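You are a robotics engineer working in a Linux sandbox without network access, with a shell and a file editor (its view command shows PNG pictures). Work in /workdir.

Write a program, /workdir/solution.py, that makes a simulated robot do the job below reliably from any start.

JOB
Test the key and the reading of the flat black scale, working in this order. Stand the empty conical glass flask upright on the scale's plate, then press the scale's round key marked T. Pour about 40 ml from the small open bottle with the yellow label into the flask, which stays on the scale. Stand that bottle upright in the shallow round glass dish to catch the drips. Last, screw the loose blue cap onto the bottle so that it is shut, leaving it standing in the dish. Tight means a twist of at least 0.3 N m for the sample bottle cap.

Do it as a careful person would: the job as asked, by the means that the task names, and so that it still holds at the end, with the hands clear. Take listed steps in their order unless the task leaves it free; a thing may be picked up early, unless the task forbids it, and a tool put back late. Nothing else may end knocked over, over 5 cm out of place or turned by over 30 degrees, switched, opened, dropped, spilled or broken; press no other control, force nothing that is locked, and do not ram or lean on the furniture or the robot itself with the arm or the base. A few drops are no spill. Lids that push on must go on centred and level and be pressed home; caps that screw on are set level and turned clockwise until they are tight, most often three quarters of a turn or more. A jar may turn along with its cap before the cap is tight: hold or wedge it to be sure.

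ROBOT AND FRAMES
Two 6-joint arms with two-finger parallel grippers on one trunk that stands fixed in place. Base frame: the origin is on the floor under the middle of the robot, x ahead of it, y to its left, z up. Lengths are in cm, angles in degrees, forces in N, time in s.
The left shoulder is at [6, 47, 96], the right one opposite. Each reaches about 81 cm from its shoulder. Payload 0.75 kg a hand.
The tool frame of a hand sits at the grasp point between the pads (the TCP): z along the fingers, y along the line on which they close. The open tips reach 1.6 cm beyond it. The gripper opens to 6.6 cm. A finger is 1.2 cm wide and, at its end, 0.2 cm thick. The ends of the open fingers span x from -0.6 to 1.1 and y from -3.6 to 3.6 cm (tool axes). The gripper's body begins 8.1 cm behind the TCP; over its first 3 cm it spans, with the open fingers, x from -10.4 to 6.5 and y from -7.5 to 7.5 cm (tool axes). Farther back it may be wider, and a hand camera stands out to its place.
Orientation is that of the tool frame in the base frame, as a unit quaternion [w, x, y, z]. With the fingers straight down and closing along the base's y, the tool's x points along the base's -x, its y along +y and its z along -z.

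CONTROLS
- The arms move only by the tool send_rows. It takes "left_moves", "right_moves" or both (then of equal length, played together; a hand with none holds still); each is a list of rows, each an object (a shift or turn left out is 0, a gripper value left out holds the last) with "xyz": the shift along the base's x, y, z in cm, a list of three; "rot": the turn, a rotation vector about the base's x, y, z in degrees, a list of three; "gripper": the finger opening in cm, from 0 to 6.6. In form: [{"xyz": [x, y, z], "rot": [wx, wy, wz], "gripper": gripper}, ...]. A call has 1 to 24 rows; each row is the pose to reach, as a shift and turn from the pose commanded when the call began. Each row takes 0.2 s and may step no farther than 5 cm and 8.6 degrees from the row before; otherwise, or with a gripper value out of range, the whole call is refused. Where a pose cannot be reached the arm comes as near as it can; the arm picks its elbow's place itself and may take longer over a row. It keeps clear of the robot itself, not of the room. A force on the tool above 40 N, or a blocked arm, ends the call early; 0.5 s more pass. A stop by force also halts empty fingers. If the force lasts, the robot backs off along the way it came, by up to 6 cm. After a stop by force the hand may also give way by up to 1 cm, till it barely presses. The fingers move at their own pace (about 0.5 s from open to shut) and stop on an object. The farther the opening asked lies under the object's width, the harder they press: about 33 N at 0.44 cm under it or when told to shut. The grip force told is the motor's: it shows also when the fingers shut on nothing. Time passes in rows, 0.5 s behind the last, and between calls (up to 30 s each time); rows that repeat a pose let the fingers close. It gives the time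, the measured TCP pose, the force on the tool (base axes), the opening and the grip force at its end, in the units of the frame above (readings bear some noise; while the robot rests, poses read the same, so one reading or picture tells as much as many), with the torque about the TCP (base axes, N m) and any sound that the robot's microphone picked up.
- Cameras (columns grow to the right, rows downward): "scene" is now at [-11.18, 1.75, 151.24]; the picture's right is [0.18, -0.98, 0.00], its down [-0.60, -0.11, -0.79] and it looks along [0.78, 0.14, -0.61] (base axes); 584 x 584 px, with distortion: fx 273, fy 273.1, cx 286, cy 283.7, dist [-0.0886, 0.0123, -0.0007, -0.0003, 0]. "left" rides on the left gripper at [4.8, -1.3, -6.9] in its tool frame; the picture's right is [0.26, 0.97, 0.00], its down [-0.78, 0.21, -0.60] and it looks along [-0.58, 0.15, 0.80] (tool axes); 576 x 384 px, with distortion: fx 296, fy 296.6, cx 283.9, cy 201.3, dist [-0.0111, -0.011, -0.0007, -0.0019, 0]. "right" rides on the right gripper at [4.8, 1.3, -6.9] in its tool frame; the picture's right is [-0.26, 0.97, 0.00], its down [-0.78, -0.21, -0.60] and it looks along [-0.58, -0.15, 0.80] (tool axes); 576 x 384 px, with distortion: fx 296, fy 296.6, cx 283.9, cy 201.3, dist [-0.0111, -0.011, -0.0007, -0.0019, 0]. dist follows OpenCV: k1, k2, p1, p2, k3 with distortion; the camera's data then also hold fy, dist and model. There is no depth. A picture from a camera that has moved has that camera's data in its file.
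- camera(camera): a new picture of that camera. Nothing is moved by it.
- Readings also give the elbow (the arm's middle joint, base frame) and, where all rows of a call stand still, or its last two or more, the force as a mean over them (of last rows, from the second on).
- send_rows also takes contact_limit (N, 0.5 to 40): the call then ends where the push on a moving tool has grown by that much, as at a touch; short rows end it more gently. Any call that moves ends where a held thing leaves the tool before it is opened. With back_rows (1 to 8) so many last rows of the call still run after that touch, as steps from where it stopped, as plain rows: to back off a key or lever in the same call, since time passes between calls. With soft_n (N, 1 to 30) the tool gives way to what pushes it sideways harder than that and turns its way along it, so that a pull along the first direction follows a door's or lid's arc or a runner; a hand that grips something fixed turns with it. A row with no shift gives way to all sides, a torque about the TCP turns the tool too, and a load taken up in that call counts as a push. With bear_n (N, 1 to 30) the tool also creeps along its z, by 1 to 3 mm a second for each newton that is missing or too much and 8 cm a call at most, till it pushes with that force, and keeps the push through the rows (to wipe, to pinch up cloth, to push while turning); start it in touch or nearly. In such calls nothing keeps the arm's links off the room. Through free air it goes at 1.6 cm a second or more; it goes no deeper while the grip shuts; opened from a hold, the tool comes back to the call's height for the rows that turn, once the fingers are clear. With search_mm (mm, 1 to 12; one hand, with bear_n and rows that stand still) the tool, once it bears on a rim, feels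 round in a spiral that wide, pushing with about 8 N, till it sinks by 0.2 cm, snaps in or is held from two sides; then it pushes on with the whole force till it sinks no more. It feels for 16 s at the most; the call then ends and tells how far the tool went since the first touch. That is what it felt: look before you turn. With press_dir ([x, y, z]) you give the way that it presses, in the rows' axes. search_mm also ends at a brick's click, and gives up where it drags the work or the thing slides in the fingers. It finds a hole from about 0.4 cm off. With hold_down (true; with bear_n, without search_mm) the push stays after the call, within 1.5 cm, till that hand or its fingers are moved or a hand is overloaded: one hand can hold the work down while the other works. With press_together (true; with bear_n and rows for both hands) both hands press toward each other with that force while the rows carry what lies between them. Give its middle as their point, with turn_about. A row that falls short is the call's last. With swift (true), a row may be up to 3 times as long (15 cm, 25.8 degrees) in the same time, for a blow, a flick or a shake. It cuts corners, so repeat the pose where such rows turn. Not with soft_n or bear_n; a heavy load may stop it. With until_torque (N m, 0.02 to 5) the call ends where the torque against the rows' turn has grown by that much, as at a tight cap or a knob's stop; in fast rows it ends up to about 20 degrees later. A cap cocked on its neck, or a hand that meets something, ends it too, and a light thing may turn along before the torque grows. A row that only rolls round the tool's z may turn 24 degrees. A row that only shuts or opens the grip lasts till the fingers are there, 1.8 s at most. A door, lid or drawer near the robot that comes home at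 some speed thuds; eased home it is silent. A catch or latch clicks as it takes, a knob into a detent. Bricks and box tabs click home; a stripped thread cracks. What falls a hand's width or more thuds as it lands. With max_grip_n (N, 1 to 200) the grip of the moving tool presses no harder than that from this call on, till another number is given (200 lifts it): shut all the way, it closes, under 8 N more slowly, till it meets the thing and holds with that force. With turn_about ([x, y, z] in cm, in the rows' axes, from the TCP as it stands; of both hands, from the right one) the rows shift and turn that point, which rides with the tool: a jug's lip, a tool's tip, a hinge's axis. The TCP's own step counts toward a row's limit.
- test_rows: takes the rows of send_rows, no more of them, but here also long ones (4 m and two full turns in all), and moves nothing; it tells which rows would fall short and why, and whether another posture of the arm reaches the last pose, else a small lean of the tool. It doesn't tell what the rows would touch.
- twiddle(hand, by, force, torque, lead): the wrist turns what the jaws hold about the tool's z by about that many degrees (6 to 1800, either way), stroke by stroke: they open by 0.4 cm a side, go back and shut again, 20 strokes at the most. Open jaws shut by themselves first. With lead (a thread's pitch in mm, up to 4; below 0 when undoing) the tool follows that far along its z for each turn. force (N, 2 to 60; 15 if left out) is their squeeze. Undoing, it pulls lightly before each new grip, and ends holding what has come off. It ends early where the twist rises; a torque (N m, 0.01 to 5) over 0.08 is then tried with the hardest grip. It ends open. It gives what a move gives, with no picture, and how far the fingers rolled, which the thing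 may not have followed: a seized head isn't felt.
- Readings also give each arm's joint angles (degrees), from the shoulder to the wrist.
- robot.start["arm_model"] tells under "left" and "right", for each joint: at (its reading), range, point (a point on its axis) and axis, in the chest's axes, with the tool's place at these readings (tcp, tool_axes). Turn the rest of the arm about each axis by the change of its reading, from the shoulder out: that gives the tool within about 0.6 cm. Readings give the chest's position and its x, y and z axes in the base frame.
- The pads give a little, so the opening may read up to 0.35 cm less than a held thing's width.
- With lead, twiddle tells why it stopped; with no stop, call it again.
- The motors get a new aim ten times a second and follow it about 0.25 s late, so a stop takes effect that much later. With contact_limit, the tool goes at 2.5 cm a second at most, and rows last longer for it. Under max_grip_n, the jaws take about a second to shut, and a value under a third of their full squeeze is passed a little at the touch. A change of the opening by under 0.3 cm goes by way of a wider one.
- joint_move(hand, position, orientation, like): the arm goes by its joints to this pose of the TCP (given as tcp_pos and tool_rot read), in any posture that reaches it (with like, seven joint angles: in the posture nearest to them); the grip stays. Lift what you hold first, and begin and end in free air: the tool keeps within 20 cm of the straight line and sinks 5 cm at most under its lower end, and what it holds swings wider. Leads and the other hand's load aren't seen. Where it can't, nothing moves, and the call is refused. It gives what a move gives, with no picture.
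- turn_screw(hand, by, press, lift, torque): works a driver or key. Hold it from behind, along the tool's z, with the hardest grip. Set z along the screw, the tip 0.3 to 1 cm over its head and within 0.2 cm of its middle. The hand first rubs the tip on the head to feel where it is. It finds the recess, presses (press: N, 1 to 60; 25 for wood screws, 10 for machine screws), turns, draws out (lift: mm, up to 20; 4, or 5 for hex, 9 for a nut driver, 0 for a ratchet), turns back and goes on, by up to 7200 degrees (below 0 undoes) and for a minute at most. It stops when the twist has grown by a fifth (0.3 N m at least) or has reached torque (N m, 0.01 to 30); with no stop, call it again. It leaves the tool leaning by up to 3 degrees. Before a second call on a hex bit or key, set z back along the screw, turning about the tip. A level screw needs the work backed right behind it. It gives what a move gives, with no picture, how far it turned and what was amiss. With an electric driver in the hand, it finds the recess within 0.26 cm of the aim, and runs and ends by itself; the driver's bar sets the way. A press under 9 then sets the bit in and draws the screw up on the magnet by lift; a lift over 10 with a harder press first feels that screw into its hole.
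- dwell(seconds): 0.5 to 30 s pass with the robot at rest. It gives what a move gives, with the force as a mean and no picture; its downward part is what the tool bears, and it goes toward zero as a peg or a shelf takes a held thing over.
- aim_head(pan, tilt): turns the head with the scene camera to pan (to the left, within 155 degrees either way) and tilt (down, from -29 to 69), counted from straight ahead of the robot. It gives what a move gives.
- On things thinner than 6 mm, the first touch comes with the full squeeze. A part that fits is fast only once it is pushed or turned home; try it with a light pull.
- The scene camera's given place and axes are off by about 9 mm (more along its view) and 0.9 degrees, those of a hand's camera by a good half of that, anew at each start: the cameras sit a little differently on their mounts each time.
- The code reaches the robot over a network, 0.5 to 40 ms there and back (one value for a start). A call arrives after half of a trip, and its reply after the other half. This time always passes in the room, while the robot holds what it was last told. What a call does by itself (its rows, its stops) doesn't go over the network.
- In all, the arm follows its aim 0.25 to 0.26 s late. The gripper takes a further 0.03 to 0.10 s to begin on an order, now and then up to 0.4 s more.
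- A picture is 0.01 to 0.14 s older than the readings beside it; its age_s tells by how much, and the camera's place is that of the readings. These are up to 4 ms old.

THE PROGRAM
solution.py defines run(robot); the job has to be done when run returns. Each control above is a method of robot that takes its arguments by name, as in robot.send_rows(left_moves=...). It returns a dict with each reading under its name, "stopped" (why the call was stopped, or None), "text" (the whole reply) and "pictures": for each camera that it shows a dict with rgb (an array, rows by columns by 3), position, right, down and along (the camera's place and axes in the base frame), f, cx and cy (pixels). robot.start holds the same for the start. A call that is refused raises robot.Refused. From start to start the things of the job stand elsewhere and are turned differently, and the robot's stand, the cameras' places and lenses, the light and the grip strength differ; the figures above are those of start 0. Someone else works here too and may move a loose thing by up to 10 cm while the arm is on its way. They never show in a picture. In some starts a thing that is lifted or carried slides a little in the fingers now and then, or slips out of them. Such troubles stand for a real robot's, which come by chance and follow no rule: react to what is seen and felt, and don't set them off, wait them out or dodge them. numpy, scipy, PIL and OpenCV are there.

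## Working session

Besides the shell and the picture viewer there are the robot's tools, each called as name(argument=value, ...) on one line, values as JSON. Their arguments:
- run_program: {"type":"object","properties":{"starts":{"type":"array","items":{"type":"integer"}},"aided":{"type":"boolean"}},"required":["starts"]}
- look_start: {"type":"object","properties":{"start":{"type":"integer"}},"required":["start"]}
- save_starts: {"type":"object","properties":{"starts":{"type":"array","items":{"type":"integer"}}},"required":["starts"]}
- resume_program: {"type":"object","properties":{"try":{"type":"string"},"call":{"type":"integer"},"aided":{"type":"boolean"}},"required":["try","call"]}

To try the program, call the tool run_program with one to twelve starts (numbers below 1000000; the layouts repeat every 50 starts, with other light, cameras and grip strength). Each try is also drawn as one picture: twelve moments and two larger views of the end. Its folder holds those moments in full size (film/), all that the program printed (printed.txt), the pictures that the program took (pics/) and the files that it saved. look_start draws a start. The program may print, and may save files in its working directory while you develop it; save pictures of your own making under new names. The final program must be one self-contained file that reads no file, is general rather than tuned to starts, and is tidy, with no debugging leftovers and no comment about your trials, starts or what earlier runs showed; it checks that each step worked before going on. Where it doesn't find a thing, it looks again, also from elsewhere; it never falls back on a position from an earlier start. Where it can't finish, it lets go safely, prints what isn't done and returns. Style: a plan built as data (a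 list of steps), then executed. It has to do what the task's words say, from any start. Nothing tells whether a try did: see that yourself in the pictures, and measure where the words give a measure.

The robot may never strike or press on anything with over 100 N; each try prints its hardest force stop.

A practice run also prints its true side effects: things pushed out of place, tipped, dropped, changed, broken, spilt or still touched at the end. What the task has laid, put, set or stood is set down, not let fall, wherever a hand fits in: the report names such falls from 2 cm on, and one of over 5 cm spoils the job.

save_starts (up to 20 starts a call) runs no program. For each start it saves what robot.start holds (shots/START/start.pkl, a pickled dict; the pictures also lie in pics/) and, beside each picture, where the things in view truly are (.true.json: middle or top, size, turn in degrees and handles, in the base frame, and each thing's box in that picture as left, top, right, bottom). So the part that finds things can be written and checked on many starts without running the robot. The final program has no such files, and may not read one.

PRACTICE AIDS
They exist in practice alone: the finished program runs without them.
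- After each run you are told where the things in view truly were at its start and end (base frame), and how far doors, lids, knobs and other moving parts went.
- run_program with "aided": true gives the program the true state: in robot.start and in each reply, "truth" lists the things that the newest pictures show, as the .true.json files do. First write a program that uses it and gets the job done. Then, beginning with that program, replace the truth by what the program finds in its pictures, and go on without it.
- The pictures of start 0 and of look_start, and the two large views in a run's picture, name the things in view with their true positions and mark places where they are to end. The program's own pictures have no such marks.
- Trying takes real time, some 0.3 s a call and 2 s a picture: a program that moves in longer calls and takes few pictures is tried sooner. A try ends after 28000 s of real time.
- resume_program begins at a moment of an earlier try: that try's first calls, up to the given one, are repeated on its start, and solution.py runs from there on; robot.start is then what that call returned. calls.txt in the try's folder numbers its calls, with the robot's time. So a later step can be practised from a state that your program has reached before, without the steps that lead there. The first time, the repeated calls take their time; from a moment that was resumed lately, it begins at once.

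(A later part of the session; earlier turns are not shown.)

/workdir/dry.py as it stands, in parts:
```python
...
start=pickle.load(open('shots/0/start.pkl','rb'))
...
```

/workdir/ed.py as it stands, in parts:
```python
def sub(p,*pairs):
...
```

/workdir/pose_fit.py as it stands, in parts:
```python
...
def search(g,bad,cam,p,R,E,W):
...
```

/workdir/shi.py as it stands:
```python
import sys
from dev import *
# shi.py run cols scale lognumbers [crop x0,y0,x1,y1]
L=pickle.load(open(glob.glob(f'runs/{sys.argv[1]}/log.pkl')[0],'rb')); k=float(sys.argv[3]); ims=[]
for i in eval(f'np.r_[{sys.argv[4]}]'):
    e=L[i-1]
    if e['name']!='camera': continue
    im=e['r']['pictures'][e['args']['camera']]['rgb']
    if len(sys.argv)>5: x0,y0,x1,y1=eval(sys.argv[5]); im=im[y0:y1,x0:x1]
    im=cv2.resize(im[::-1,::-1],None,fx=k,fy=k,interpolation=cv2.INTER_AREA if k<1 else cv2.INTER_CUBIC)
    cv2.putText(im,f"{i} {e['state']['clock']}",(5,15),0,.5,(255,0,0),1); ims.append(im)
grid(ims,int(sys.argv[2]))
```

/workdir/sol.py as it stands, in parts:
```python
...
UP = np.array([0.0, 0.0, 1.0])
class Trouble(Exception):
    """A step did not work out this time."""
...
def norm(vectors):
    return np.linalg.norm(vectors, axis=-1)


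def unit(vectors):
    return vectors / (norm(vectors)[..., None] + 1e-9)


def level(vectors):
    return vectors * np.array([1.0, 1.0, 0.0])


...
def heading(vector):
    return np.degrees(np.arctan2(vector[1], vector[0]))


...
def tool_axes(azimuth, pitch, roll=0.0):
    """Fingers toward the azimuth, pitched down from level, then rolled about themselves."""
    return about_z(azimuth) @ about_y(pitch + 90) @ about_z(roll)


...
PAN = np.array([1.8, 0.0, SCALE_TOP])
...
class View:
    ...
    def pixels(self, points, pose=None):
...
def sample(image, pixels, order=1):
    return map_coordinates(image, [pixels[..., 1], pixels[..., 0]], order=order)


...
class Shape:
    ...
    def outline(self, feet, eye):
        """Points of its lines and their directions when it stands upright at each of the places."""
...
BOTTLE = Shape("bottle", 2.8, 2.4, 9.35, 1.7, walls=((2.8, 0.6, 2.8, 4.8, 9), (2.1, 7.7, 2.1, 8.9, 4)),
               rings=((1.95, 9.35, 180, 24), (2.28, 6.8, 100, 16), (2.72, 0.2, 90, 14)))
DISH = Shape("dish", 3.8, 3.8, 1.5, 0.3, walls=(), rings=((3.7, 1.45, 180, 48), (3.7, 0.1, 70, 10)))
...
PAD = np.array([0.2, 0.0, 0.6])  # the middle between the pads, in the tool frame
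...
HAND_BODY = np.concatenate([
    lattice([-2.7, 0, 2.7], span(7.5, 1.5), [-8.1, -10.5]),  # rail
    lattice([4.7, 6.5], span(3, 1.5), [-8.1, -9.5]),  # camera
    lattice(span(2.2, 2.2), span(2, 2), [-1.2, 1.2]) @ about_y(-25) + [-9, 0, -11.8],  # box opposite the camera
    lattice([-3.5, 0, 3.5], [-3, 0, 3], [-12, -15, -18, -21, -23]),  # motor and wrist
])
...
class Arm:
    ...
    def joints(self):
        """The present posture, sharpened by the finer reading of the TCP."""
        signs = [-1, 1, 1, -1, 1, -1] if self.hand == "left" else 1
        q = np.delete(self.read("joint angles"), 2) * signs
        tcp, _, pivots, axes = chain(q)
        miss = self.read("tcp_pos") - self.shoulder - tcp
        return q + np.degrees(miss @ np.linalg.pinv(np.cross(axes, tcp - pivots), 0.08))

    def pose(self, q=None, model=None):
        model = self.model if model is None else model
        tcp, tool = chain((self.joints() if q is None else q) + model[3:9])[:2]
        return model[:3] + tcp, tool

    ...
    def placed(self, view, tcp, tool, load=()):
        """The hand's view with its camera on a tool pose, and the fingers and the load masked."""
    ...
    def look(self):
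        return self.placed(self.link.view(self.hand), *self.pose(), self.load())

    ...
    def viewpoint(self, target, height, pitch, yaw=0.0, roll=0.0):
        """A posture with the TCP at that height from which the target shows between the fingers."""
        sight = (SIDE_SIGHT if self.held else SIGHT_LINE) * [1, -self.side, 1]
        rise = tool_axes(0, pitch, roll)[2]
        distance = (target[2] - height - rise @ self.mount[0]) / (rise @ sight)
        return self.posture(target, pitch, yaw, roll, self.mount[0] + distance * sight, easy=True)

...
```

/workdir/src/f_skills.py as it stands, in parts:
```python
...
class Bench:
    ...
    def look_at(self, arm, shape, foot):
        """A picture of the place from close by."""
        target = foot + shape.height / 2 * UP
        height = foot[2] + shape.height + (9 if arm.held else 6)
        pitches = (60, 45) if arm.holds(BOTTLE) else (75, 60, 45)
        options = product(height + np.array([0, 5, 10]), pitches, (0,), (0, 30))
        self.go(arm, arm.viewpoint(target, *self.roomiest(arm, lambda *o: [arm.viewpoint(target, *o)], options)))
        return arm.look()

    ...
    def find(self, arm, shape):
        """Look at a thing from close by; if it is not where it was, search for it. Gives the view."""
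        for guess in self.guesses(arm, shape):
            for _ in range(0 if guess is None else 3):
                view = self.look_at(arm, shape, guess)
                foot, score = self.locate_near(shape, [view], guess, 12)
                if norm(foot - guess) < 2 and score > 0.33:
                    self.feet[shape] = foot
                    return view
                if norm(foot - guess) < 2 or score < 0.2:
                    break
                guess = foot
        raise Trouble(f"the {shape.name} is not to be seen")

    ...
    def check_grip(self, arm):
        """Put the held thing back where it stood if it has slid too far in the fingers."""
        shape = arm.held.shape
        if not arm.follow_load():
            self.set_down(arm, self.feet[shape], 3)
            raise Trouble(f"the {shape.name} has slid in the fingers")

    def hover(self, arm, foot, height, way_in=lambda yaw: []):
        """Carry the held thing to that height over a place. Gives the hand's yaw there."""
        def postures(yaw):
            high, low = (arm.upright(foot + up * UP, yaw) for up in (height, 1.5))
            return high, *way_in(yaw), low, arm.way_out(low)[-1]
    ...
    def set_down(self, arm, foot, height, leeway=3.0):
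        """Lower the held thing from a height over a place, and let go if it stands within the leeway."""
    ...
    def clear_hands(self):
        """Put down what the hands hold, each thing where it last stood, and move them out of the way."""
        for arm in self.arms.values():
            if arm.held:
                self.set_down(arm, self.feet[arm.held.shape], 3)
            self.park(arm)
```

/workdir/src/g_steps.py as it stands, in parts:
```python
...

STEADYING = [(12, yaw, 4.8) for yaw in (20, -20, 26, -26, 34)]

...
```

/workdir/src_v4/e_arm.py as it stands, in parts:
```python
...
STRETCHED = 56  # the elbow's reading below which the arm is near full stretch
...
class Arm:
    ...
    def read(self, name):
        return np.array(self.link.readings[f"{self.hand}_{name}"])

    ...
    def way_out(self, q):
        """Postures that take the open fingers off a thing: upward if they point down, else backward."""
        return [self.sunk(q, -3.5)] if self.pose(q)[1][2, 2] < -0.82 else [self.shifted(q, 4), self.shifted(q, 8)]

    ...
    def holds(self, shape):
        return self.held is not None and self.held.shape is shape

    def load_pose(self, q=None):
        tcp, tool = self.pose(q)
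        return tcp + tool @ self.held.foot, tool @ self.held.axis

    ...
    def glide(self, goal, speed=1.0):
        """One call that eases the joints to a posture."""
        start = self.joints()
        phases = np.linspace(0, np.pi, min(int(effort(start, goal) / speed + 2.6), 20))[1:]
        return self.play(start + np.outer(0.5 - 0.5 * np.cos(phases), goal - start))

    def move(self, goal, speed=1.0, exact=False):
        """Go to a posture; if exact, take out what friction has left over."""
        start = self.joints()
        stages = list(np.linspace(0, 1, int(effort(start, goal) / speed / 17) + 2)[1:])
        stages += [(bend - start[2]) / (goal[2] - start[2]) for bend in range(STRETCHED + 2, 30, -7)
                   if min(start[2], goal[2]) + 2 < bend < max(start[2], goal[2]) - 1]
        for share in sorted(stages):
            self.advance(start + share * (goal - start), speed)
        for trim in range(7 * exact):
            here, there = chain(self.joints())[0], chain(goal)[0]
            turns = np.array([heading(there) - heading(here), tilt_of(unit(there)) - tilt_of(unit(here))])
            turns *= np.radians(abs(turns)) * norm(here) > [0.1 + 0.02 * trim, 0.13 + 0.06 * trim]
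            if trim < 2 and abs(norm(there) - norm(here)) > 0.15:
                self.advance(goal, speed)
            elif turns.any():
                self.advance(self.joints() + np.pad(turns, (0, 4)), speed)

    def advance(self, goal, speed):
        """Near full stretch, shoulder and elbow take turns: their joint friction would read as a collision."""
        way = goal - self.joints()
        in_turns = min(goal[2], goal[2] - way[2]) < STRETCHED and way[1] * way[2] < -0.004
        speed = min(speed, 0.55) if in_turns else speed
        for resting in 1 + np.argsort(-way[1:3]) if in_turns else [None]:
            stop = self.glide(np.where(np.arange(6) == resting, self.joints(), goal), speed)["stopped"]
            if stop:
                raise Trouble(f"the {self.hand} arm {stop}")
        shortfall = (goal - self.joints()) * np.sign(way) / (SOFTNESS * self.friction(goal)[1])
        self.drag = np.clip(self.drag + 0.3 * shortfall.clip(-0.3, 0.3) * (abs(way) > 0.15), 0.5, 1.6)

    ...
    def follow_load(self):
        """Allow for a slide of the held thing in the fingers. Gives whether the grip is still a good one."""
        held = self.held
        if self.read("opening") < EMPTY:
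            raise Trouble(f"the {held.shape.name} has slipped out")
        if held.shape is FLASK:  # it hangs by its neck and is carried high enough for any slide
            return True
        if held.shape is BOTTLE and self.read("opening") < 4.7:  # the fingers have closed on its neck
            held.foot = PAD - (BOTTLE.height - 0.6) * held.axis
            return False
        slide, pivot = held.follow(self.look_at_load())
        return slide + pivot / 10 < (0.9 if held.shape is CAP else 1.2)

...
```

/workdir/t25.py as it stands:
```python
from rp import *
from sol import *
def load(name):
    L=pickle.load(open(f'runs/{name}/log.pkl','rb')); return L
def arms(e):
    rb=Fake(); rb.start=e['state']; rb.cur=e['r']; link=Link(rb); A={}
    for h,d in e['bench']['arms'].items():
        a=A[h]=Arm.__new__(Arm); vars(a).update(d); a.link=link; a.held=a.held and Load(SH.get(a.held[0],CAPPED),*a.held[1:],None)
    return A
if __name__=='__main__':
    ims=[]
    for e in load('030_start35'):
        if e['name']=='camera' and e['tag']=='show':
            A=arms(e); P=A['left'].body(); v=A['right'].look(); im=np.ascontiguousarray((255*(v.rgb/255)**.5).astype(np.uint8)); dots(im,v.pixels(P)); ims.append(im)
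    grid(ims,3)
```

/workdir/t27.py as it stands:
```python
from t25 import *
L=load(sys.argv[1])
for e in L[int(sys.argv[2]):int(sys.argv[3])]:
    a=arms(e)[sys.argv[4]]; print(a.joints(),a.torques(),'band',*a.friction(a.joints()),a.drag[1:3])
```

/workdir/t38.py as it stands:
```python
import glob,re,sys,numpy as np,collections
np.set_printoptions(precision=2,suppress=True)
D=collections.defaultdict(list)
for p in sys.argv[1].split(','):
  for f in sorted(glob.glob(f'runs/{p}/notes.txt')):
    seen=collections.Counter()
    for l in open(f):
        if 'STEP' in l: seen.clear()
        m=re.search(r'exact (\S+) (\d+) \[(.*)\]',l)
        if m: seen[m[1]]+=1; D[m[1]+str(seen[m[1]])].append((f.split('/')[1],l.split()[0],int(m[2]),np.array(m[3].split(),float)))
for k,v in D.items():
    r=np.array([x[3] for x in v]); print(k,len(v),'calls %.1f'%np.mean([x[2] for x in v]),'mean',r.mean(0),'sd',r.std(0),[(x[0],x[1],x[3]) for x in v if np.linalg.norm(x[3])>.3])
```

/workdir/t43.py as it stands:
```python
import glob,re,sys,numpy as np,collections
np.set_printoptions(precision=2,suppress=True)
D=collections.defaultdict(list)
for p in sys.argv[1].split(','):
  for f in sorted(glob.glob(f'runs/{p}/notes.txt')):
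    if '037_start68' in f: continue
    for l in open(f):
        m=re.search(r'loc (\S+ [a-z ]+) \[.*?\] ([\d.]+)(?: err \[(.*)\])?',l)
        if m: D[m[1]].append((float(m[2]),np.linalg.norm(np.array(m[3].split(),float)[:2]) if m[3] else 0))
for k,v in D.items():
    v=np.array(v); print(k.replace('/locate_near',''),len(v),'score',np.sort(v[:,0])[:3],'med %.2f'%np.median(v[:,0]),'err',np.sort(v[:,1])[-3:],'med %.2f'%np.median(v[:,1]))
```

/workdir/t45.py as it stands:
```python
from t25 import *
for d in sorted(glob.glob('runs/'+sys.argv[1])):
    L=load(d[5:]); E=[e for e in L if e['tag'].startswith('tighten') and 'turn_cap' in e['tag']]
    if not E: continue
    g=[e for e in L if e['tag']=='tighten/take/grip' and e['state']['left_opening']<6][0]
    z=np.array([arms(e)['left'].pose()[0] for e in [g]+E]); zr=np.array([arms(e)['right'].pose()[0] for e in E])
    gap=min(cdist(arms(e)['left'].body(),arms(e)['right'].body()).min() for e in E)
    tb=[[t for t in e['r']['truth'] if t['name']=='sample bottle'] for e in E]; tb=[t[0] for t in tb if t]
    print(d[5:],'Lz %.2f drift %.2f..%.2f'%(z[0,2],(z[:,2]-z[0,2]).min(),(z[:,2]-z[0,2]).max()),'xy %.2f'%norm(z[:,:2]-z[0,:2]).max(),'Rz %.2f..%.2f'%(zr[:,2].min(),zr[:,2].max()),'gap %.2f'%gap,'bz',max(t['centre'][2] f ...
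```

```bash
cd /workdir && python3 t27.py 040_start63 236 247 left | cut -c1-100; echo; python3 t27.py 040_start63 308 317 left | cut -c1-100; python3 - <<'E'
from t25 import *
L=load('040_start63')
for i in (245,310,312,313,314):
    e=L[i]; m=e['args'].get('left_moves'); print(i+1,e['tag'],len(m),np.round(m[0].get('xyz',0),2),np.round(m[-1].get('xyz',0),2),np.round(m[-1].get('rot',0),2),{k:v for k,v in e['r'].items() if k.startswith('left') and 'force' in k})
print(L[312]['r']['text'][:900])
E
echo; sed -n '/STEP pour/,/held bottle/p' runs/040_start84/notes.txt | head -30 | cut -c1-130
```

```text
[ -71.64   46.53   66.75   99.49   34.94 -113.3 ] [-0.64 -2.48  1.56  0.08  0.37  0.05] band [0.   1
[ -70.19   51.35   57.88   94.41   33.11 -106.3 ] [-0.92 -3.07  1.09  0.06  0.43  0.03] band [0.  1.
[ -68.95   51.17   50.58   90.3    32.09 -100.9 ] [-0.58  1.44  1.36 -0.08  0.02 -0.06] band [0.   1
[ -69.23   54.23   51.67   92.08   32.02 -103.  ] [-0.07 -2.38 -0.79  0.1   0.38  0.06] band [0.   1
[ -69.08   55.59   51.62   92.3    31.92 -103.1 ] [-0.41 -2.91 -0.28  0.1  -0.04  0.07] band [0.   1
[ -69.08   55.     51.23   91.89   31.93 -102.5 ] [ 0.57  4.65  1.9  -0.1  -0.33 -0.06] band [0.   1
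[ -69.07   55.18   51.98   92.31   31.9  -103.1 ] [ 0.14 -2.34 -0.69  0.02 -0.21  0.03] band [0.   1
[ -69.06   55.2    51.95   92.41   31.88 -103.  ] [ 0.17 -2.93 -0.39  0.01 -0.28 -0.03] band [0.   1
[ -69.06   55.2    51.95   92.41   31.88 -103.  ] [ 0.17 -2.93 -0.39  0.01 -0.28 -0.03] band [0.   1
[ -69.08   55.23   51.92   92.42   31.94 -103.1 ] [ 0.19 -3.64 -0.82 -0.11 -0.28 -0.1 ] band [0.   1
[ -69.08   55.26   51.88   92.5    31.97 -103.1 ] [ 0.11 -3.36 -0.75 -0.12 -0.24 -0.12] band [0.   1

[ -69.     55.24   51.94   92.89   31.54 -103.4 ] [ 0.06 -2.53 -1.22  0.03  0.   -0.02] band [0.   1
[ -69.     55.24   51.94   92.89   31.54 -103.4 ] [ 0.1  -2.41 -1.17  0.06  0.04  0.02] band [0.   1
[ -68.94   55.27   50.71   91.     31.41 -101.5 ] [-0.74 -1.53  1.24 -0.1   0.28 -0.07] band [0.   1
[ -68.91   55.28   50.67   91.41   31.39 -102.1 ] [-0.65 -1.12  0.37  0.09  0.35  0.1 ] band [0.   1
[ -70.15   50.72   50.42   95.09   33.02 -106.9 ] [ 0.77  5.41  0.53  0.02 -0.44 -0.02] band [0.   1
[ -69.5    48.58   56.59   97.2    33.4  -105.6 ] [ 1.16 -6.18 -5.05  0.58  0.25  0.56] band [0.  1.
[ -71.35   44.25   66.13   98.99   34.48 -114.1 ] [ 0.38 -1.87 -1.49 -0.03  0.03  0.  ] band [0.   1
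[ -73.87   40.23   76.92  103.19   37.9  -119.7 ] [ 0.86  4.79 -0.97  0.05 -0.29  0.02] band [0.   0
[-73.81  30.15  65.61  75.2   36.69 -84.2 ] [0.18 4.39 2.17 0.13 0.1  0.09] band [0.   0.98 0.2  0. 
246 tighten/play 3 [-0.   -0.02 -0.09] [-0.   -0.02 -0.09] [ 0.03  0.11 -0.16] {'left_wrist_force': [-2.4, 9.1, 5.3], 'left_mean force': [-3.14, 9.17, 5.84], 'left_gripper_force': 30.9}
311 tighten/release/play 3 [ 0.06 -0.03  2.  ] [ 0.06 -0.03  2.  ] [-1.52 -0.66  0.04] {'left_wrist_force': [-4.8, 9.6, 1.1], 'left_mean force': [-8.29, 17.89, 1.33], 'left_gripper_force': 31.0}
313 tighten/release/play 8 [-0.3   0.02  3.56] [-1.36  0.09  9.23] [-8.88 -3.41  0.48] {'left_wrist_force': [8.9, -20.7, -6.1], 'left_mean force': [8.86, -20.51, -6.2], 'left_gripper_force': 0.0}
314 tighten/release/play 8 [ 0.3  -0.14 -2.9 ] [-0.01  1.01 -8.53] [ 8.78  3.46 -0.27] {'left_wrist_force': [6.2, -13.5, 13.7], 'left_mean force': [7.38, -13.74, 13.26], 'left_gripper_force': 0.0}
315 tighten/release/play 8 [0.   0.2  2.73] [-2.14  1.39  1.37] [-2.    1.55  0.15] {'left_wrist_force': [3.2, -3.7, 4.4], 'left_mean force': [1.83, -3.18, 3.97], 'left_gripper_force': 0.0}
clock: 525.1
left_tcp_pos: [41.01, -18.03, 102.31]
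left_tool_rot: [0.618, 0.196, 0.72, -0.248]
left_wrist_force: [8.9, -20.7, -6.1]
left_mean force: [8.86, -20.51, -6.2]
left_torque: [-0.05, 0.05, -0.44]
left_opening: 6.61
left_gripper_force: 0.0
left_joint angles: [70.2, 50.7, 0.0, 50.4, -95.1, 33.0, 106.9]
left_elbow: [15.2, 21.6, 110.4]
right_tcp_pos: [35.07, -32.25, 111.87]
right_tool_rot: [0.166, -0.244, 0.955, 0.035]
right_wrist_force: [9.7, 4.6, 5.5]
right_mean force: [9.02, 4.76, 5.4]
right_torque: [0.02, 0.11, -0.01]
right_opening: 6.59
right_gripper_force: 0.0
right_joint angles: [27.1, -18.3, 0.0, 100.0, -0.3, 78.8, -1.5]
right_elbow: [2.71, -48.72, 126.4]
left joints allow a turn about the tool's z of: [280.0, -60.0]
chest position: [0.01, 0.0, 96.01]
chest axes: [[1.0, 0.0, 0.0], [0.0, 1.0, 0.0], [0.0, 0.0, 1.0]]
head pan, tilt: [5.0, 38.3]

99 175s STEP pour
100 175s   read 0 [0.91 0.96]
102 177s   read 0 [0.91 0.96]
104 180s   loc pour/find/locate_near flask [ 1.94 -0.03  1.8 ] 0.59 err [0.14 0.07 0.05]
107 184s   loc pour/pick/take/find/locate_near bottle [ -6.28 -15.92   0.  ] 0.51 err [ 0.02  0.08 -0.03]
109 186s   loc pour/pick/take/confirm/locate_near bottle [ -6.44 -15.88   0.  ] 0.46 err [-0.14  0.12 -0.03]
109 186s   loc pour/pick/take/locate_near bottle [ -6.36 -15.88   0.  ] 0.50 err [-0.06  0.12 -0.03]
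113 196s   exact pour/pick/take 1 [0.02 0.07 0.07]
116 200s room right [-24] 2.05
120 208s   exact pour/pick/check_grip/set_down 3 [ 0.01 -0.01  0.07]
133 222s down -1.98
137 228s TROUBLE the bottle has slid in the fingers
137 228s STEP pour
138 228s   read 0 [0.91 0.96]
140 230s   read 0 [0.9  0.96]
142 234s   loc pour/find/locate_near flask [ 1.94 -0.11  1.8 ] 0.60 err [ 0.14 -0.01  0.05]
145 238s   loc pour/pick/take/find/locate_near bottle [ -6.12 -16.     0.  ] 0.50 err [ 0.08  0.1  -0.03]
147 241s   loc pour/pick/take/confirm/locate_near bottle [ -6.28 -15.96   0.  ] 0.46 err [-0.08  0.14 -0.03]
147 241s   loc pour/pick/take/locate_near bottle [ -6.2  -15.92   0.  ] 0.50 err [-0.    0.18 -0.03]
152 251s   exact pour/pick/take 2 [-0.02 -0.04 -0.07]
155 255s room right [-24] 2.05
159 263s   exact pour/pick/check_grip/set_down 3 [ 0.02 -0.01  0.06]
165 270s down 1.45
169 276s TROUBLE the bottle has slid in the fingers
169 276s STEP pour
170 276s   read 0 [0.9  0.96]
172 277s   read 0 [0.9  0.95]
174 282s   loc pour/find/locate_near flask [ 1.9  -0.07  1.8 ] 0.59 err [0.1  0.03 0.05]
177 285s   loc pour/pick/take/find/locate_near bottle [ -5.39 -15.95   0.  ] 0.48 err [ 0.01  0.05 -0.03]
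179 288s   loc pour/pick/take/confirm/locate_near bottle [ -5.51 -15.83   0.  ] 0.47 err [-0.11  0.17 -0.03]
```

```bash
cd /workdir && cat > t49.py <<'E'
from t25 import *
L=load(sys.argv[1]); h=sys.argv[3]
for i in eval('np.r_[%s]'%sys.argv[2]):
    e=L[i-1]; a=arms(e)[h]; s=e['state']; th={t['name']:t for t in e['r'].get('truth',[])}
    b=th.get(sys.argv[4] if len(sys.argv)>4 else 'sample bottle'); p=a.pose(); pad=p[0]+p[1]@PAD
    print(i,e['tag'][-16:],'op %.2f f %.0f'%(s[h+'_opening'],s[h+'_gripper_force']),'pad',pad,'q3 %.0f'%a.joints()[2], b and (np.array(b['centre'])-th['bench scale pan']['top']+PAN,b['tilt']))
E
python3 t49.py 040_start84 112:121,128:137,152:157,164:169,185:190 right
```

```text
112 r/pick/take/play op 6.59 f 0 pad [ -9.69 -17.2    5.22] q3 133 (array([ -6.3, -16. ,   4.7]), 0)
113 r/pick/take/play op 6.59 f 0 pad [ -6.34 -15.8    3.07] q3 128 (array([ -6.3, -16. ,   4.7]), 0)
114 r/pick/take/grip op 5.42 f 32 pad [ -6.27 -15.74   3.08] q3 127 (array([ -6.2, -16. ,   4.7]), 0)
115 ake/look_at_load op 5.42 f 32 pad [ -6.27 -15.74   3.08] q3 127 (array([ -6.2, -16. ,   4.7]), 0)
116 pour/pick/play op 4.62 f 33 pad [ -6.33 -15.68   6.66] q3 125 (array([ -6. , -15.8,   4.7]), 0)
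117 wn/hover/go/play op 4.62 f 32 pad [ -6.39 -15.79  11.86] q3 121 (array([ -6.1, -15.8,   9.9]), 0)
118 ip/set_down/play op 4.62 f 33 pad [ -6.55 -15.99  11.97] q3 123 (array([ -6.2, -15.9,  10. ]), 3)
119 ip/set_down/play op 4.62 f 32 pad [ -6.5  -15.93  12.09] q3 123 (array([ -6.1, -15.9,  10.1]), 4)
120 ip/set_down/play op 4.62 f 33 pad [ -6.54 -16.1   11.81] q3 123 (array([ -6.2, -16.1,   9.9]), 3)
128 n/feel_down/play op 4.62 f 32 pad [ -6.41 -15.73   8.39] q3 123 (array([ -6.1, -15.8,   6.4]), 1)
129 n/feel_down/play op 4.62 f 33 pad [ -6.21 -15.81   7.73] q3 123 (array([ -5.9, -16. ,   5.7]), 2)
130 n/feel_down/play op 4.62 f 32 pad [ -6.25 -15.94   7.16] q3 123 (array([ -6. , -16.1,   5.2]), 3)
131 n/feel_down/play op 4.62 f 32 pad [ -6.32 -15.82   6.79] q3 123 (array([ -6.1, -16. ,   4.8]), 3)
132 n/feel_down/play op 4.62 f 33 pad [ -6.26 -15.76   6.8 ] q3 123 (array([ -6. , -15.9,   4.8]), 3)
133 n/feel_down/play op 4.62 f 33 pad [ -6.25 -15.76   6.77] q3 123 (array([ -6. , -15.9,   4.8]), 3)
134 own/release/play op 4.62 f 32 pad [ -6.23 -15.77   6.78] q3 123 (array([ -6. , -15.9,   4.8]), 3)
135 own/release/grip op 6.59 f 0 pad [ -6.2  -15.78   6.75] q3 123 (array([ -6.2, -16.1,   4.7]), 0)
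136 own/release/play op 6.59 f 0 pad [ -9.37 -17.28   8.63] q3 128 (array([ -6.2, -16.1,   4.7]), 0)
152 r/pick/take/play op 6.59 f 0 pad [ -6.23 -15.96   2.93] q3 127 (array([ -6.2, -16.1,   4.7]), 0)
153 r/pick/take/grip op 5.40 f 33 pad [ -6.21 -15.83   3.07] q3 127 (array([ -6.1, -16.1,   4.8]), 0)
154 ake/look_at_load op 5.40 f 33 pad [ -6.21 -15.83   3.07] q3 127 (array([ -6.1, -16.1,   4.8]), 0)
155 pour/pick/play op 4.65 f 32 pad [ -6.14 -15.97   6.87] q3 125 (array([ -5.6, -16. ,   4.8]), 1)
156 wn/hover/go/play op 3.93 f 32 pad [ -6.26 -15.75  11.62] q3 121 (array([ -5.6, -15.8,   6.1]), 2)
164 n/feel_down/play op 3.93 f 33 pad [ -6.1  -16.07  10.19] q3 123 (array([ -5.4, -16. ,   4.7]), 1)
165 n/feel_down/play op 3.93 f 33 pad [ -6.08 -16.04  10.19] q3 123 (array([ -5.4, -16. ,   4.7]), 1)
166 own/release/play op 3.93 f 32 pad [ -6.12 -15.94  10.19] q3 123 (array([ -5.5, -15.9,   4.7]), 1)
167 own/release/grip op 6.59 f 0 pad [ -6.23 -15.99  10.04] q3 123 (array([ -5.4, -16. ,   4.7]), 0)
168 own/release/play op 6.59 f 0 pad [ -9.32 -17.34  11.81] q3 128 (array([ -5.4, -16. ,   4.7]), 0)
185 r/pick/take/play op 6.59 f 0 pad [ -5.54 -15.89   3.04] q3 126 (array([ -5.4, -16. ,   4.7]), 0)
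186 r/pick/take/grip op 5.40 f 33 pad [ -5.55 -15.84   3.11] q3 126 (array([ -5.4, -16.1,   4.7]), 0)
187 ake/look_at_load op 5.40 f 33 pad [ -5.55 -15.84   3.11] q3 126 (array([ -5.4, -16.1,   4.7]), 0)
188 pour/pick/play op 5.40 f 33 pad [ -5.3  -15.79   7.13] q3 123 (array([ -5.2, -15.9,   8.7]), 1)
189 oad/look_at_load op 5.40 f 33 pad [ -5.3  -15.79   7.13] q3 123 (array([ -5.2, -15.9,   8.7]), 1)
```

```bash
cd /workdir && cat > t50.py <<'E'
import glob,re,numpy as np
R={}
for f in glob.glob('runs/03[4-9]*/notes.txt')+glob.glob('runs/04*/notes.txt'):
    for l in open(f):
        m=re.search(r'loc (\S+) ([a-z ]+) \[.*?\] (\S+) err \[(.*?)\]',l)
        if not m: continue
        kind='find' if m[1].endswith('find/locate_near') else 'confirm' if 'confirm' in m[1] else 'indish' if m[1].endswith('check_in_dish/locate_near') else 'spot' if 'spot' in m[1] else None
        if kind: R.setdefault((kind,m[2],np.linalg.norm(np.array(m[4].split(),float))<1.6),[]).append(float(m[3]))
for k in sorted(R): v=np.sort(R[k]); print(k[:2],bool(k[2]),len(v),v[:5] if k[2] else v[-5:])
E
python3 t50.py; python3 shi.py 040_start83 2 0.9 149,157
```

```text
('confirm', 'bottle') False 1 [0.08]
('confirm', 'bottle') True 95 [0.31 0.31 0.32 0.33 0.35]
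('confirm', 'cap') True 56 [0.38 0.42 0.42 0.44 0.45]
('confirm', 'capped bottle') True 168 [0.26 0.3  0.31 0.32 0.32]
('confirm', 'flask') False 5 [0.04 0.06 0.08 0.12 0.12]
('confirm', 'flask') True 238 [0.42 0.42 0.42 0.42 0.44]
('confirm', 'shut bottle') True 18 [0.42 0.46 0.47 0.47 0.47]
('find', 'bottle') False 89 [0.32 0.32 0.33 0.33 0.34]
('find', 'bottle') True 172 [0.41 0.43 0.46 0.46 0.46]
('find', 'cap') False 3 [0.06 0.07 0.08]
('find', 'cap') True 57 [0.5  0.5  0.51 0.51 0.51]
('find', 'capped bottle') False 10 [0.25 0.25 0.25 0.25 0.25]
('find', 'capped bottle') True 298 [0.39 0.41 0.42 0.43 0.44]
('find', 'dish') False 3 [0.21 0.22 0.22]
('find', 'dish') True 59 [0.3  0.31 0.31 0.34 0.34]
('find', 'flask') True 198 [0.4  0.49 0.51 0.51 0.51]
('find', 'shut bottle') False 6 [0.11 0.11 0.12 0.12 0.13]
('find', 'shut bottle') True 69 [0.46 0.5  0.51 0.51 0.51]
('indish', 'dish') True 180 [0.3  0.32 0.32 0.32 0.33]
('spot', 'bottle') False 28 [0.26 0.26 0.26 0.26 0.27]
('spot', 'bottle') True 58 [0.33 0.34 0.34 0.35 0.36]
('spot', 'cap') False 4 [0.16 0.25 0.25 0.25]
('spot', 'cap') True 58 [0.18 0.19 0.19 0.19 0.19]
('spot', 'capped bottle') False 15 [0.08 0.09 0.09 0.09 0.09]
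('spot', 'dish') False 2 [0.15 0.18]
('spot', 'dish') True 60 [0.27 0.32 0.38 0.4  0.4 ]
('spot', 'flask') True 58 [0.41 0.43 0.43 0.43 0.44]
('spot', 'shut bottle') False 24 [0.15 0.15 0.15 0.15 0.15]
```

View /workdir/v/m.png

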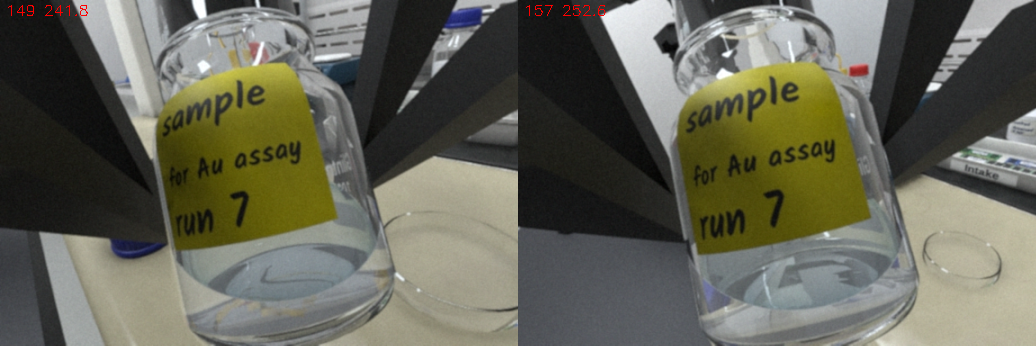

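```bash
cd /workdir && cat > t51.py <<'E'
from t25 import *
R=[]
for d in sorted(glob.glob('runs/039*')+glob.glob('runs/040*')):
    L=load(d[5:]); E=[e for e in L if e['name']=='camera' and e['tag'].startswith('stand_bottle/find')]
    if not E: continue
    e=E[0]; a=arms(e)['right']; v0=a.look(); out=[]; f=e['bench']['feet']['dish']
    for h in (10.5,13,15,17,19):
        q=a.viewpoint(f+.75*UP,h,60); v=a.placed(v0,*a.pose(q),a.load()); P=DISH.outline(f[None],v.place)[0]
        out.append(sample(v.free,v.pixels(P),0).mean())
    R.append(out)
print(np.min(R,0),np.median(R,0))
E
python3 t51.py
```

```text
[0.53 0.74 0.76 0.78 0.81] [0.78 0.83 0.93 0.98 1.  ]
```

```bash
cd /workdir && python3 - <<'E'
from ed import sub
sub('src/f_skills.py',
("""        height = foot[2] + shape.height + (9 if arm.held else 6)
        pitches = (60, 45) if arm.holds(BOTTLE) else (75, 60, 45)
        options = product(height + np.array([0, 5, 10]), pitches, (0,), (0, 30))
""","""        above, pitches = (14, (60, 45)) if arm.holds(BOTTLE) else (9 if arm.held else 6, (75, 60, 45))
        options = product(foot[2] + shape.height + above + np.array([0, 5, 10]), pitches, (0,), (0, 30))
"""),
("if norm(foot - guess) < 2 and score > 0.33:","if norm(foot - guess) < 2 and score > (0.28 if shape is DISH else 0.35):"),
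("""        shape = arm.held.shape
        if not arm.follow_load():
            self.set_down(arm, self.feet[shape], 3)
            raise Trouble(f"the {shape.name} has slid in the fingers")
""","""        shape = arm.held.shape
        if not arm.follow_load():
            self.set_back(arm)
            raise Trouble(f"the {shape.name} has slid in the fingers")

    def set_back(self, arm):
        foot = self.feet[arm.held.shape]
        self.set_down(arm, foot, np.clip(arm.load_pose()[0][2] - foot[2], 0.5, 3))
"""),
("""                self.set_down(arm, self.feet[arm.held.shape], 3)
""","""                self.set_back(arm)
"""))
sub('src/e_arm.py',
("""        if held.shape is BOTTLE and self.read("opening") < 4.7:  # the fingers have closed on its neck
            held.foot = PAD - (BOTTLE.height - 0.6) * held.axis
""","""        if held.shape is BOTTLE and self.read("opening") < 4.8:  # the fingers are on its shoulder or neck
            held.foot = PAD - np.interp(self.read("opening"), [4.1, 4.5], [8.7, 6.8]) * held.axis
"""),
("""        for resting in 1 + np.argsort(-way[1:3]) if in_turns else [None]:
            stop = self.glide(np.where(np.arange(6) == resting, self.joints(), goal), speed)["stopped"]
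""","""        shoulder, elbow = np.eye(6, dtype=bool)[1:3]
        turns = (shoulder, ~shoulder) if way[1] < 0 else (~shoulder, ~elbow)
        for moving in turns if in_turns else [True]:
            stop = self.glide(np.where(moving, goal, self.joints()), speed)["stopped"]
"""))
E
./build.sh devtail.py; cat > t52.py <<'E'
from t25 import *
# sideways error of the open fingers on the way out, old and new order
for d in sorted(glob.glob('runs/039*')+glob.glob('runs/040*')):
    L=load(d[5:])
    for tag in ('tighten/release/grip','stand_flask/set_down/release/grip'):
        E=[e for e in L if e['tag']==tag and 'left_moves' in e['args']]
        if not E: continue
        a=arms(E[-1])['left']; q0=a.joints()
        if q0[2]>58: continue
        S=dict(q=q0); path=[]
        a.joints=lambda:S['q'].copy()
        def g(goal,speed=1): S['q']=np.array(goal); path.append(goal); return dict(stopped=None)
        a.glide=g
        for q in a.way_out(q0): a.move(q,.6)
        p0,R0=a.pose(q0); f=unit(level(R0[:,2]))
        print(d[5:],tag[:7],'q3 %.0f yaw %.0f'%(q0[2],heading(f)-q0[0]),' '.join('(%.1f %.1f %.1f)'%((a.pose(q)[0]-p0)@f,(a.pose(q)[0]-p0)@R0[:,1],(a.pose(q)[0]-p0)[2]) for q in path))
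E
python3 t52.py
```

```text
039_start56 tighten q3 53 yaw 21 (-0.1 0.1 3.6) (-1.1 0.0 0.2) (-3.9 -0.0 0.8) (-7.8 -0.0 1.7)
039_start59 tighten q3 54 yaw 20 (-0.0 0.0 2.9) (-0.9 0.0 0.2) (-3.9 -0.0 0.8) (-7.8 -0.0 1.6)
039_start69 stand_f q3 55 yaw 19 (-0.3 0.1 2.2) (-0.7 -0.0 0.3) (-3.7 -0.0 1.5) (-7.4 -0.0 3.0)
039_start89 tighten q3 56 yaw 19 (-0.0 0.0 1.5) (-0.5 0.0 0.1) (-3.9 -0.0 0.8) (-7.8 -0.0 1.6)
040_start63 tighten q3 51 yaw 33 (-0.1 0.1 5.3) (-1.8 -0.1 0.4) (-3.9 -0.0 0.8) (-7.8 -0.0 1.6)
040_start72 tighten q3 57 yaw 20 (-3.9 -0.0 0.8) (-7.8 -0.0 1.6)
040_start81 tighten q3 57 yaw 21 (-3.9 -0.0 0.8) (-7.8 -0.0 1.5)
040_start84 tighten q3 56 yaw 19 (-3.9 -0.0 0.8) (-7.8 -0.0 1.6)
040_start88 tighten q3 58 yaw 21 (-3.9 -0.0 0.8) (-7.8 -0.0 1.7)
```

```bash
cd /workdir && python3 - <<'E'
from ed import sub
sub('src/e_arm.py',
("""        stages += [(bend - start[2]) / (goal[2] - start[2]) for bend in range(STRETCHED + 2, 30, -7)
                   if min(start[2], goal[2]) + 2 < bend < max(start[2], goal[2]) - 1]
""","""        step = 7 if self.held else 3  # of the elbow near full stretch; the hand hops by 0.7 cm a degree
        stages += [(bend - start[2]) / (goal[2] - start[2]) for bend in range(STRETCHED + 2, 30, -step)
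                   if min(start[2], goal[2]) + 0.3 * step < bend < max(start[2], goal[2]) - 1]
"""))
E
./build.sh devtail.py; python3 t52.py; N=TROUBLE python3 dry.py 0:40 3 2>&1 | tail; MOVE=1 N=TROUBLE python3 dry.py 0:40 4 2>&1 | tail;  python3 t45.py '040*' | cut -c1-105; python3 t38.py '040*' | cut -c1-200
```

```text
039_start56 tighten q3 53 yaw 21 (-0.0 0.0 1.4) (-0.4 0.0 0.1) (-0.4 0.0 2.3) (-1.1 0.0 0.2) (-3.9 -0.0 0.8) (-7.8 -0.0 1.7)
039_start59 tighten q3 54 yaw 20 (0.0 0.0 0.7) (-0.2 0.0 0.0) (-0.2 0.0 2.2) (-0.9 0.0 0.2) (-3.9 -0.0 0.8) (-7.8 -0.0 1.6)
039_start69 stand_f q3 55 yaw 19 (-0.3 0.1 2.2) (-0.7 -0.0 0.3) (-3.7 -0.0 1.5) (-7.4 -0.0 3.0)
039_start89 tighten q3 56 yaw 19 (-0.0 0.0 1.5) (-0.5 0.0 0.1) (-3.9 -0.0 0.8) (-7.8 -0.0 1.6)
040_start63 tighten q3 51 yaw 33 (-0.0 -0.0 1.0) (-0.3 -0.0 0.1) (-0.3 -0.0 2.2) (-1.1 -0.0 0.2) (-1.1 -0.0 2.4) (-1.8 -0.1 0.4) (-3.9 -0.0 0.8) (-7.8 -0.0 1.6)
040_start72 tighten q3 57 yaw 20 (-0.2 0.0 0.1) (-3.9 -0.0 0.8) (-7.8 -0.0 1.6)
040_start81 tighten q3 57 yaw 21 (-0.3 0.0 0.1) (-3.9 -0.0 0.8) (-7.8 -0.0 1.5)
040_start84 tighten q3 56 yaw 19 (-0.4 0.0 0.1) (-3.9 -0.0 0.8) (-7.8 -0.0 1.6)
040_start88 tighten q3 58 yaw 21 (-3.9 -0.0 0.8) (-7.8 -0.0 1.7)
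12  dish [ -6.  -32.5] b[  3.7 -29.6] d[ -6.  -32.5] q3 53 q5 17 1.2 tighten turn_cap  | room right [ 32. -40.   3.] 0.8
15  bottle [ -3.2 -19.7] b[ -3.2 -19.7] d[-11.3 -22.7] q3 53 q5 17 1.2 tighten turn_cap  | room right [ 32. -40.   3.] 0.8
30  flask [-1.9 40.2] b[  4.2 -13.2] d[ -7.9 -22.2] q3 54 q5 16 -0.2 stand_flask set_down  | 
040_start63 Lz 5.27 drift -0.05..0.09 xy 0.26 Rz 10.28..10.76 gap 1.20 bz 95.2 tilt 2 F 31 op [4.99 4.99 
040_start64 Lz 5.95 drift 0.00..0.33 xy 0.30 Rz 10.22..10.42 gap 0.18 bz 95.4 tilt 2 F 33 op [5.02 5.02 5
040_start67 Lz 5.52 drift -0.03..0.12 xy 0.31 Rz 10.53..10.81 gap 1.27 bz 95.2 tilt 2 F 33 op [5.02 5.02 
040_start72 Lz 5.71 drift -0.14..0.19 xy 0.50 Rz 10.37..10.73 gap 0.64 bz 95.4 tilt 1 F 26 op [5.02 5.02 
040_start73 Lz 5.46 drift -0.09..0.35 xy 0.29 Rz 10.46..10.80 gap 1.48 bz 95.5 tilt 1 F 29 op [5.1 5.1 5.
040_start77 Lz 5.68 drift -0.08..0.16 xy 0.39 Rz 10.64..11.09 gap 0.70 bz 95.3 tilt 1 F 33 op [5.1 5.1 5.
040_start78 Lz 5.54 drift -0.01..0.06 xy 0.18 Rz 10.27..10.39 gap 0.90 bz 95.1 tilt 1 F 25 op [5.11 5.11 
040_start81 Lz 5.96 drift -0.02..0.07 xy 0.26 Rz 10.41..10.82 gap 0.25 bz 95.1 tilt 1 F 28 op [5.09 5.09 
040_start82 Lz 5.65 drift -0.02..0.25 xy 0.31 Rz 10.42..10.70 gap 0.88 bz 95.4 tilt 2 F 30 op [4.98 4.98 
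040_start83 Lz 5.48 drift -0.05..0.07 xy 0.25 Rz 10.35..10.61 gap 1.05 bz 95.1 tilt 1 F 21 op [5.1 5.1 5.
040_start84 Lz 5.42 drift 0.00..0.10 xy 0.46 Rz 10.15..10.41 gap 0.56 bz 95.2 tilt 1 F 33 op [5.05 5.05 5
040_start88 Lz 5.71 drift 0.00..0.16 xy 0.22 Rz 10.44..10.72 gap 0.60 bz 95.2 tilt 1 F 32 op [5.06 5.02 5
stand_flask/pick/take1 12 calls 1.7 mean [ 0.01 -0.01  0.04] sd [0.07 0.04 0.08] []
stand_flask/set_down1 12 calls 3.3 mean [ 0.04 -0.08  0.05] sd [0.07 0.07 0.12] [('040_start83', '71', array([ 0.21, -0.15,  0.26]))]
press_key1 12 calls 2.6 mean [-0.02 -0.01  0.06] sd [0.07 0.08 0.1 ] []
pour/pick/take1 14 calls 2.1 mean [0.03 0.   0.05] sd [0.06 0.06 0.08] []
pour1 12 calls 6.1 mean [0.13 0.1  0.02] sd [0.07 0.09 0.23] [('040_start77', '130', array([ 0.11,  0.32, -0.05])), ('040_start81', '124', array([ 0.17,  0.19, -0.19])), ('040_start82', '130', array([
stand_bottle/set_down1 12 calls 1.8 mean [ 0.03  0.   -0.03] sd [0.04 0.06 0.08] []
lay_cap/pick/take1 12 calls 2.0 mean [-0.    0.02 -0.02] sd [0.06 0.05 0.1 ] []
lay_cap1 12 calls 2.8 mean [-0.   -0.    0.07] sd [0.06 0.05 0.1 ] []
lay_cap2 12 calls 1.2 mean [-0.02  0.01 -0.04] sd [0.07 0.04 0.09] []
bring_near/slide/take1 6 calls 2.3 mean [ 0.05  0.02 -0.01] sd [0.03 0.03 0.11] []
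tighten/take1 12 calls 3.2 mean [-0.03 -0.05  0.04] sd [0.07 0.14 0.18] [('040_start72', '253', array([-0.01, -0.32,  0.11])), ('040_start81', '244', array([ 0.11, -0.36,  0.41]))]
tighten/take2 12 calls 2.0 mean [-0.04 -0.01  0.01] sd [0.09 0.08 0.12] []
tighten1 12 calls 1.8 mean [-0.   -0.03  0.01] sd [0.06 0.09 0.09] []
tighten2 12 calls 2.1 mean [ 0.03 -0.   -0.02] sd [0.08 0.08 0.1 ] []
tighten3 12 calls 2.2 mean [-0.04 -0.01 -0.01] sd [0.07 0.06 0.11] []
tighten4 12 calls 2.0 mean [ 0.02  0.01 -0.03] sd [0.07 0.05 0.08] []
tighten5 3 calls 1.7 mean [-0.01 -0.02 -0.08] sd [0.06 0.05 0.  ] []
put_back/slide/take1 6 calls 1.5 mean [ 0.03 -0.01  0.08] sd [0.04 0.07 0.05] []
pour/pick/check_grip/set_down1 2 calls 3.0 mean [ 0.01 -0.01  0.07] sd [0.01 0.   0.01] []
```

```bash
cd /workdir && sed -i 's/STEADYING = \[(12, yaw, 4.8)/STEADYING = [(12, yaw, 4.5)/' src/g_steps.py && ./build.sh devtail.py && N=TROUBLE python3 dry.py 0:40 3 2>&1 | tail; python3 - <<'E'
from t25 import *
T=tool_axes(0,12); print(((HAND_BODY-PAD)@T.T)[:,2].min()+4.9)
E
python3 t43.py '040*' | head -4; python3 pours.py '040*' 2>&1 | tail -14 | cut -c1-200
```

```text
0.5465018254915304
survey/spot bottle 12 score [0.36 0.39 0.39] med 0.43 err [0.21 0.23 0.23] med 0.14
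survey/spot dish 12 score [0.32 0.44 0.46] med 0.49 err [0.28 0.3  0.3 ] med 0.20
survey/spot cap 12 score [0.3  0.33 0.33] med 0.41 err [0.12 0.13 0.13] med 0.07
survey/spot flask 12 score [0.41 0.44 0.45] med 0.56 err [0.16 0.17 0.18] med 0.10
040_start63 | 80.12 a-0.57 s-0.51 u1.84: 25 21 21 | 86.48 a-0.45 s-0.30 u1.85: 41 41
040_start64 | 80.12 a-0.87 s0.02 u1.53: 21 17 17 | 86.94 a-1.05 s-0.03 u1.36: 41 38 38
040_start67 | 80.12 a-0.26 s0.16 u2.03: 21 18 18 | 86.94 a-0.23 s0.22 u1.92: 41 40 40
040_start72 | 80.12 a-0.73 s-0.51 u1.93: 23 20 20 | 86.94 a-0.65 s-0.47 u1.91: 43 39 39
040_start73 | 80.12 a-0.44 s-0.09 u1.90: 23 19 19 | 86.94 a-0.48 s0.17 u1.84: 40 40
040_start77 | 80.12 a-0.61 s-0.27 u1.83: 23 20 20 | 86.94 a-0.29 s-0.12 u1.64: 41 40 40
040_start78 | 80.12 a-0.77 s0.14 u1.75: 22 19 19 | 86.94 a-0.49 s0.11 u1.66: 40 38 38
040_start81 | 80.12 a-0.87 s-0.05 u1.99: 22 18 18 | 86.94 a-0.65 s0.06 u1.96: 41 39 39
040_start82 | 80.12 a-0.37 s-0.01 u1.72: 23 19 19 | 86.94 a-0.57 s0.11 u1.74: 43 39 39
040_start83 | 80.12 a-0.31 s-0.36 u1.64: 24 20 20 | 86.94 a-0.34 s-0.19 u1.75: 43 40 40
040_start84 | 80.12 a-0.43 s-0.10 u2.05: 24 20 20 | 86.94 a-0.49 s-0.04 u2.13: 41 40 40
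040_start88 | 80.12 a-0.31 s-0.14 u1.81: 21 17 17 | 86.94 a-0.23 s-0.03 u1.88: 39 39
```

```bash
cd /workdir && sed -i 's/STEADYING = \[(12, yaw, 4.5)/STEADYING = [(12, yaw, 4.8)/' src/g_steps.py && ./build.sh devtail.py
```

```text
(no output)
```

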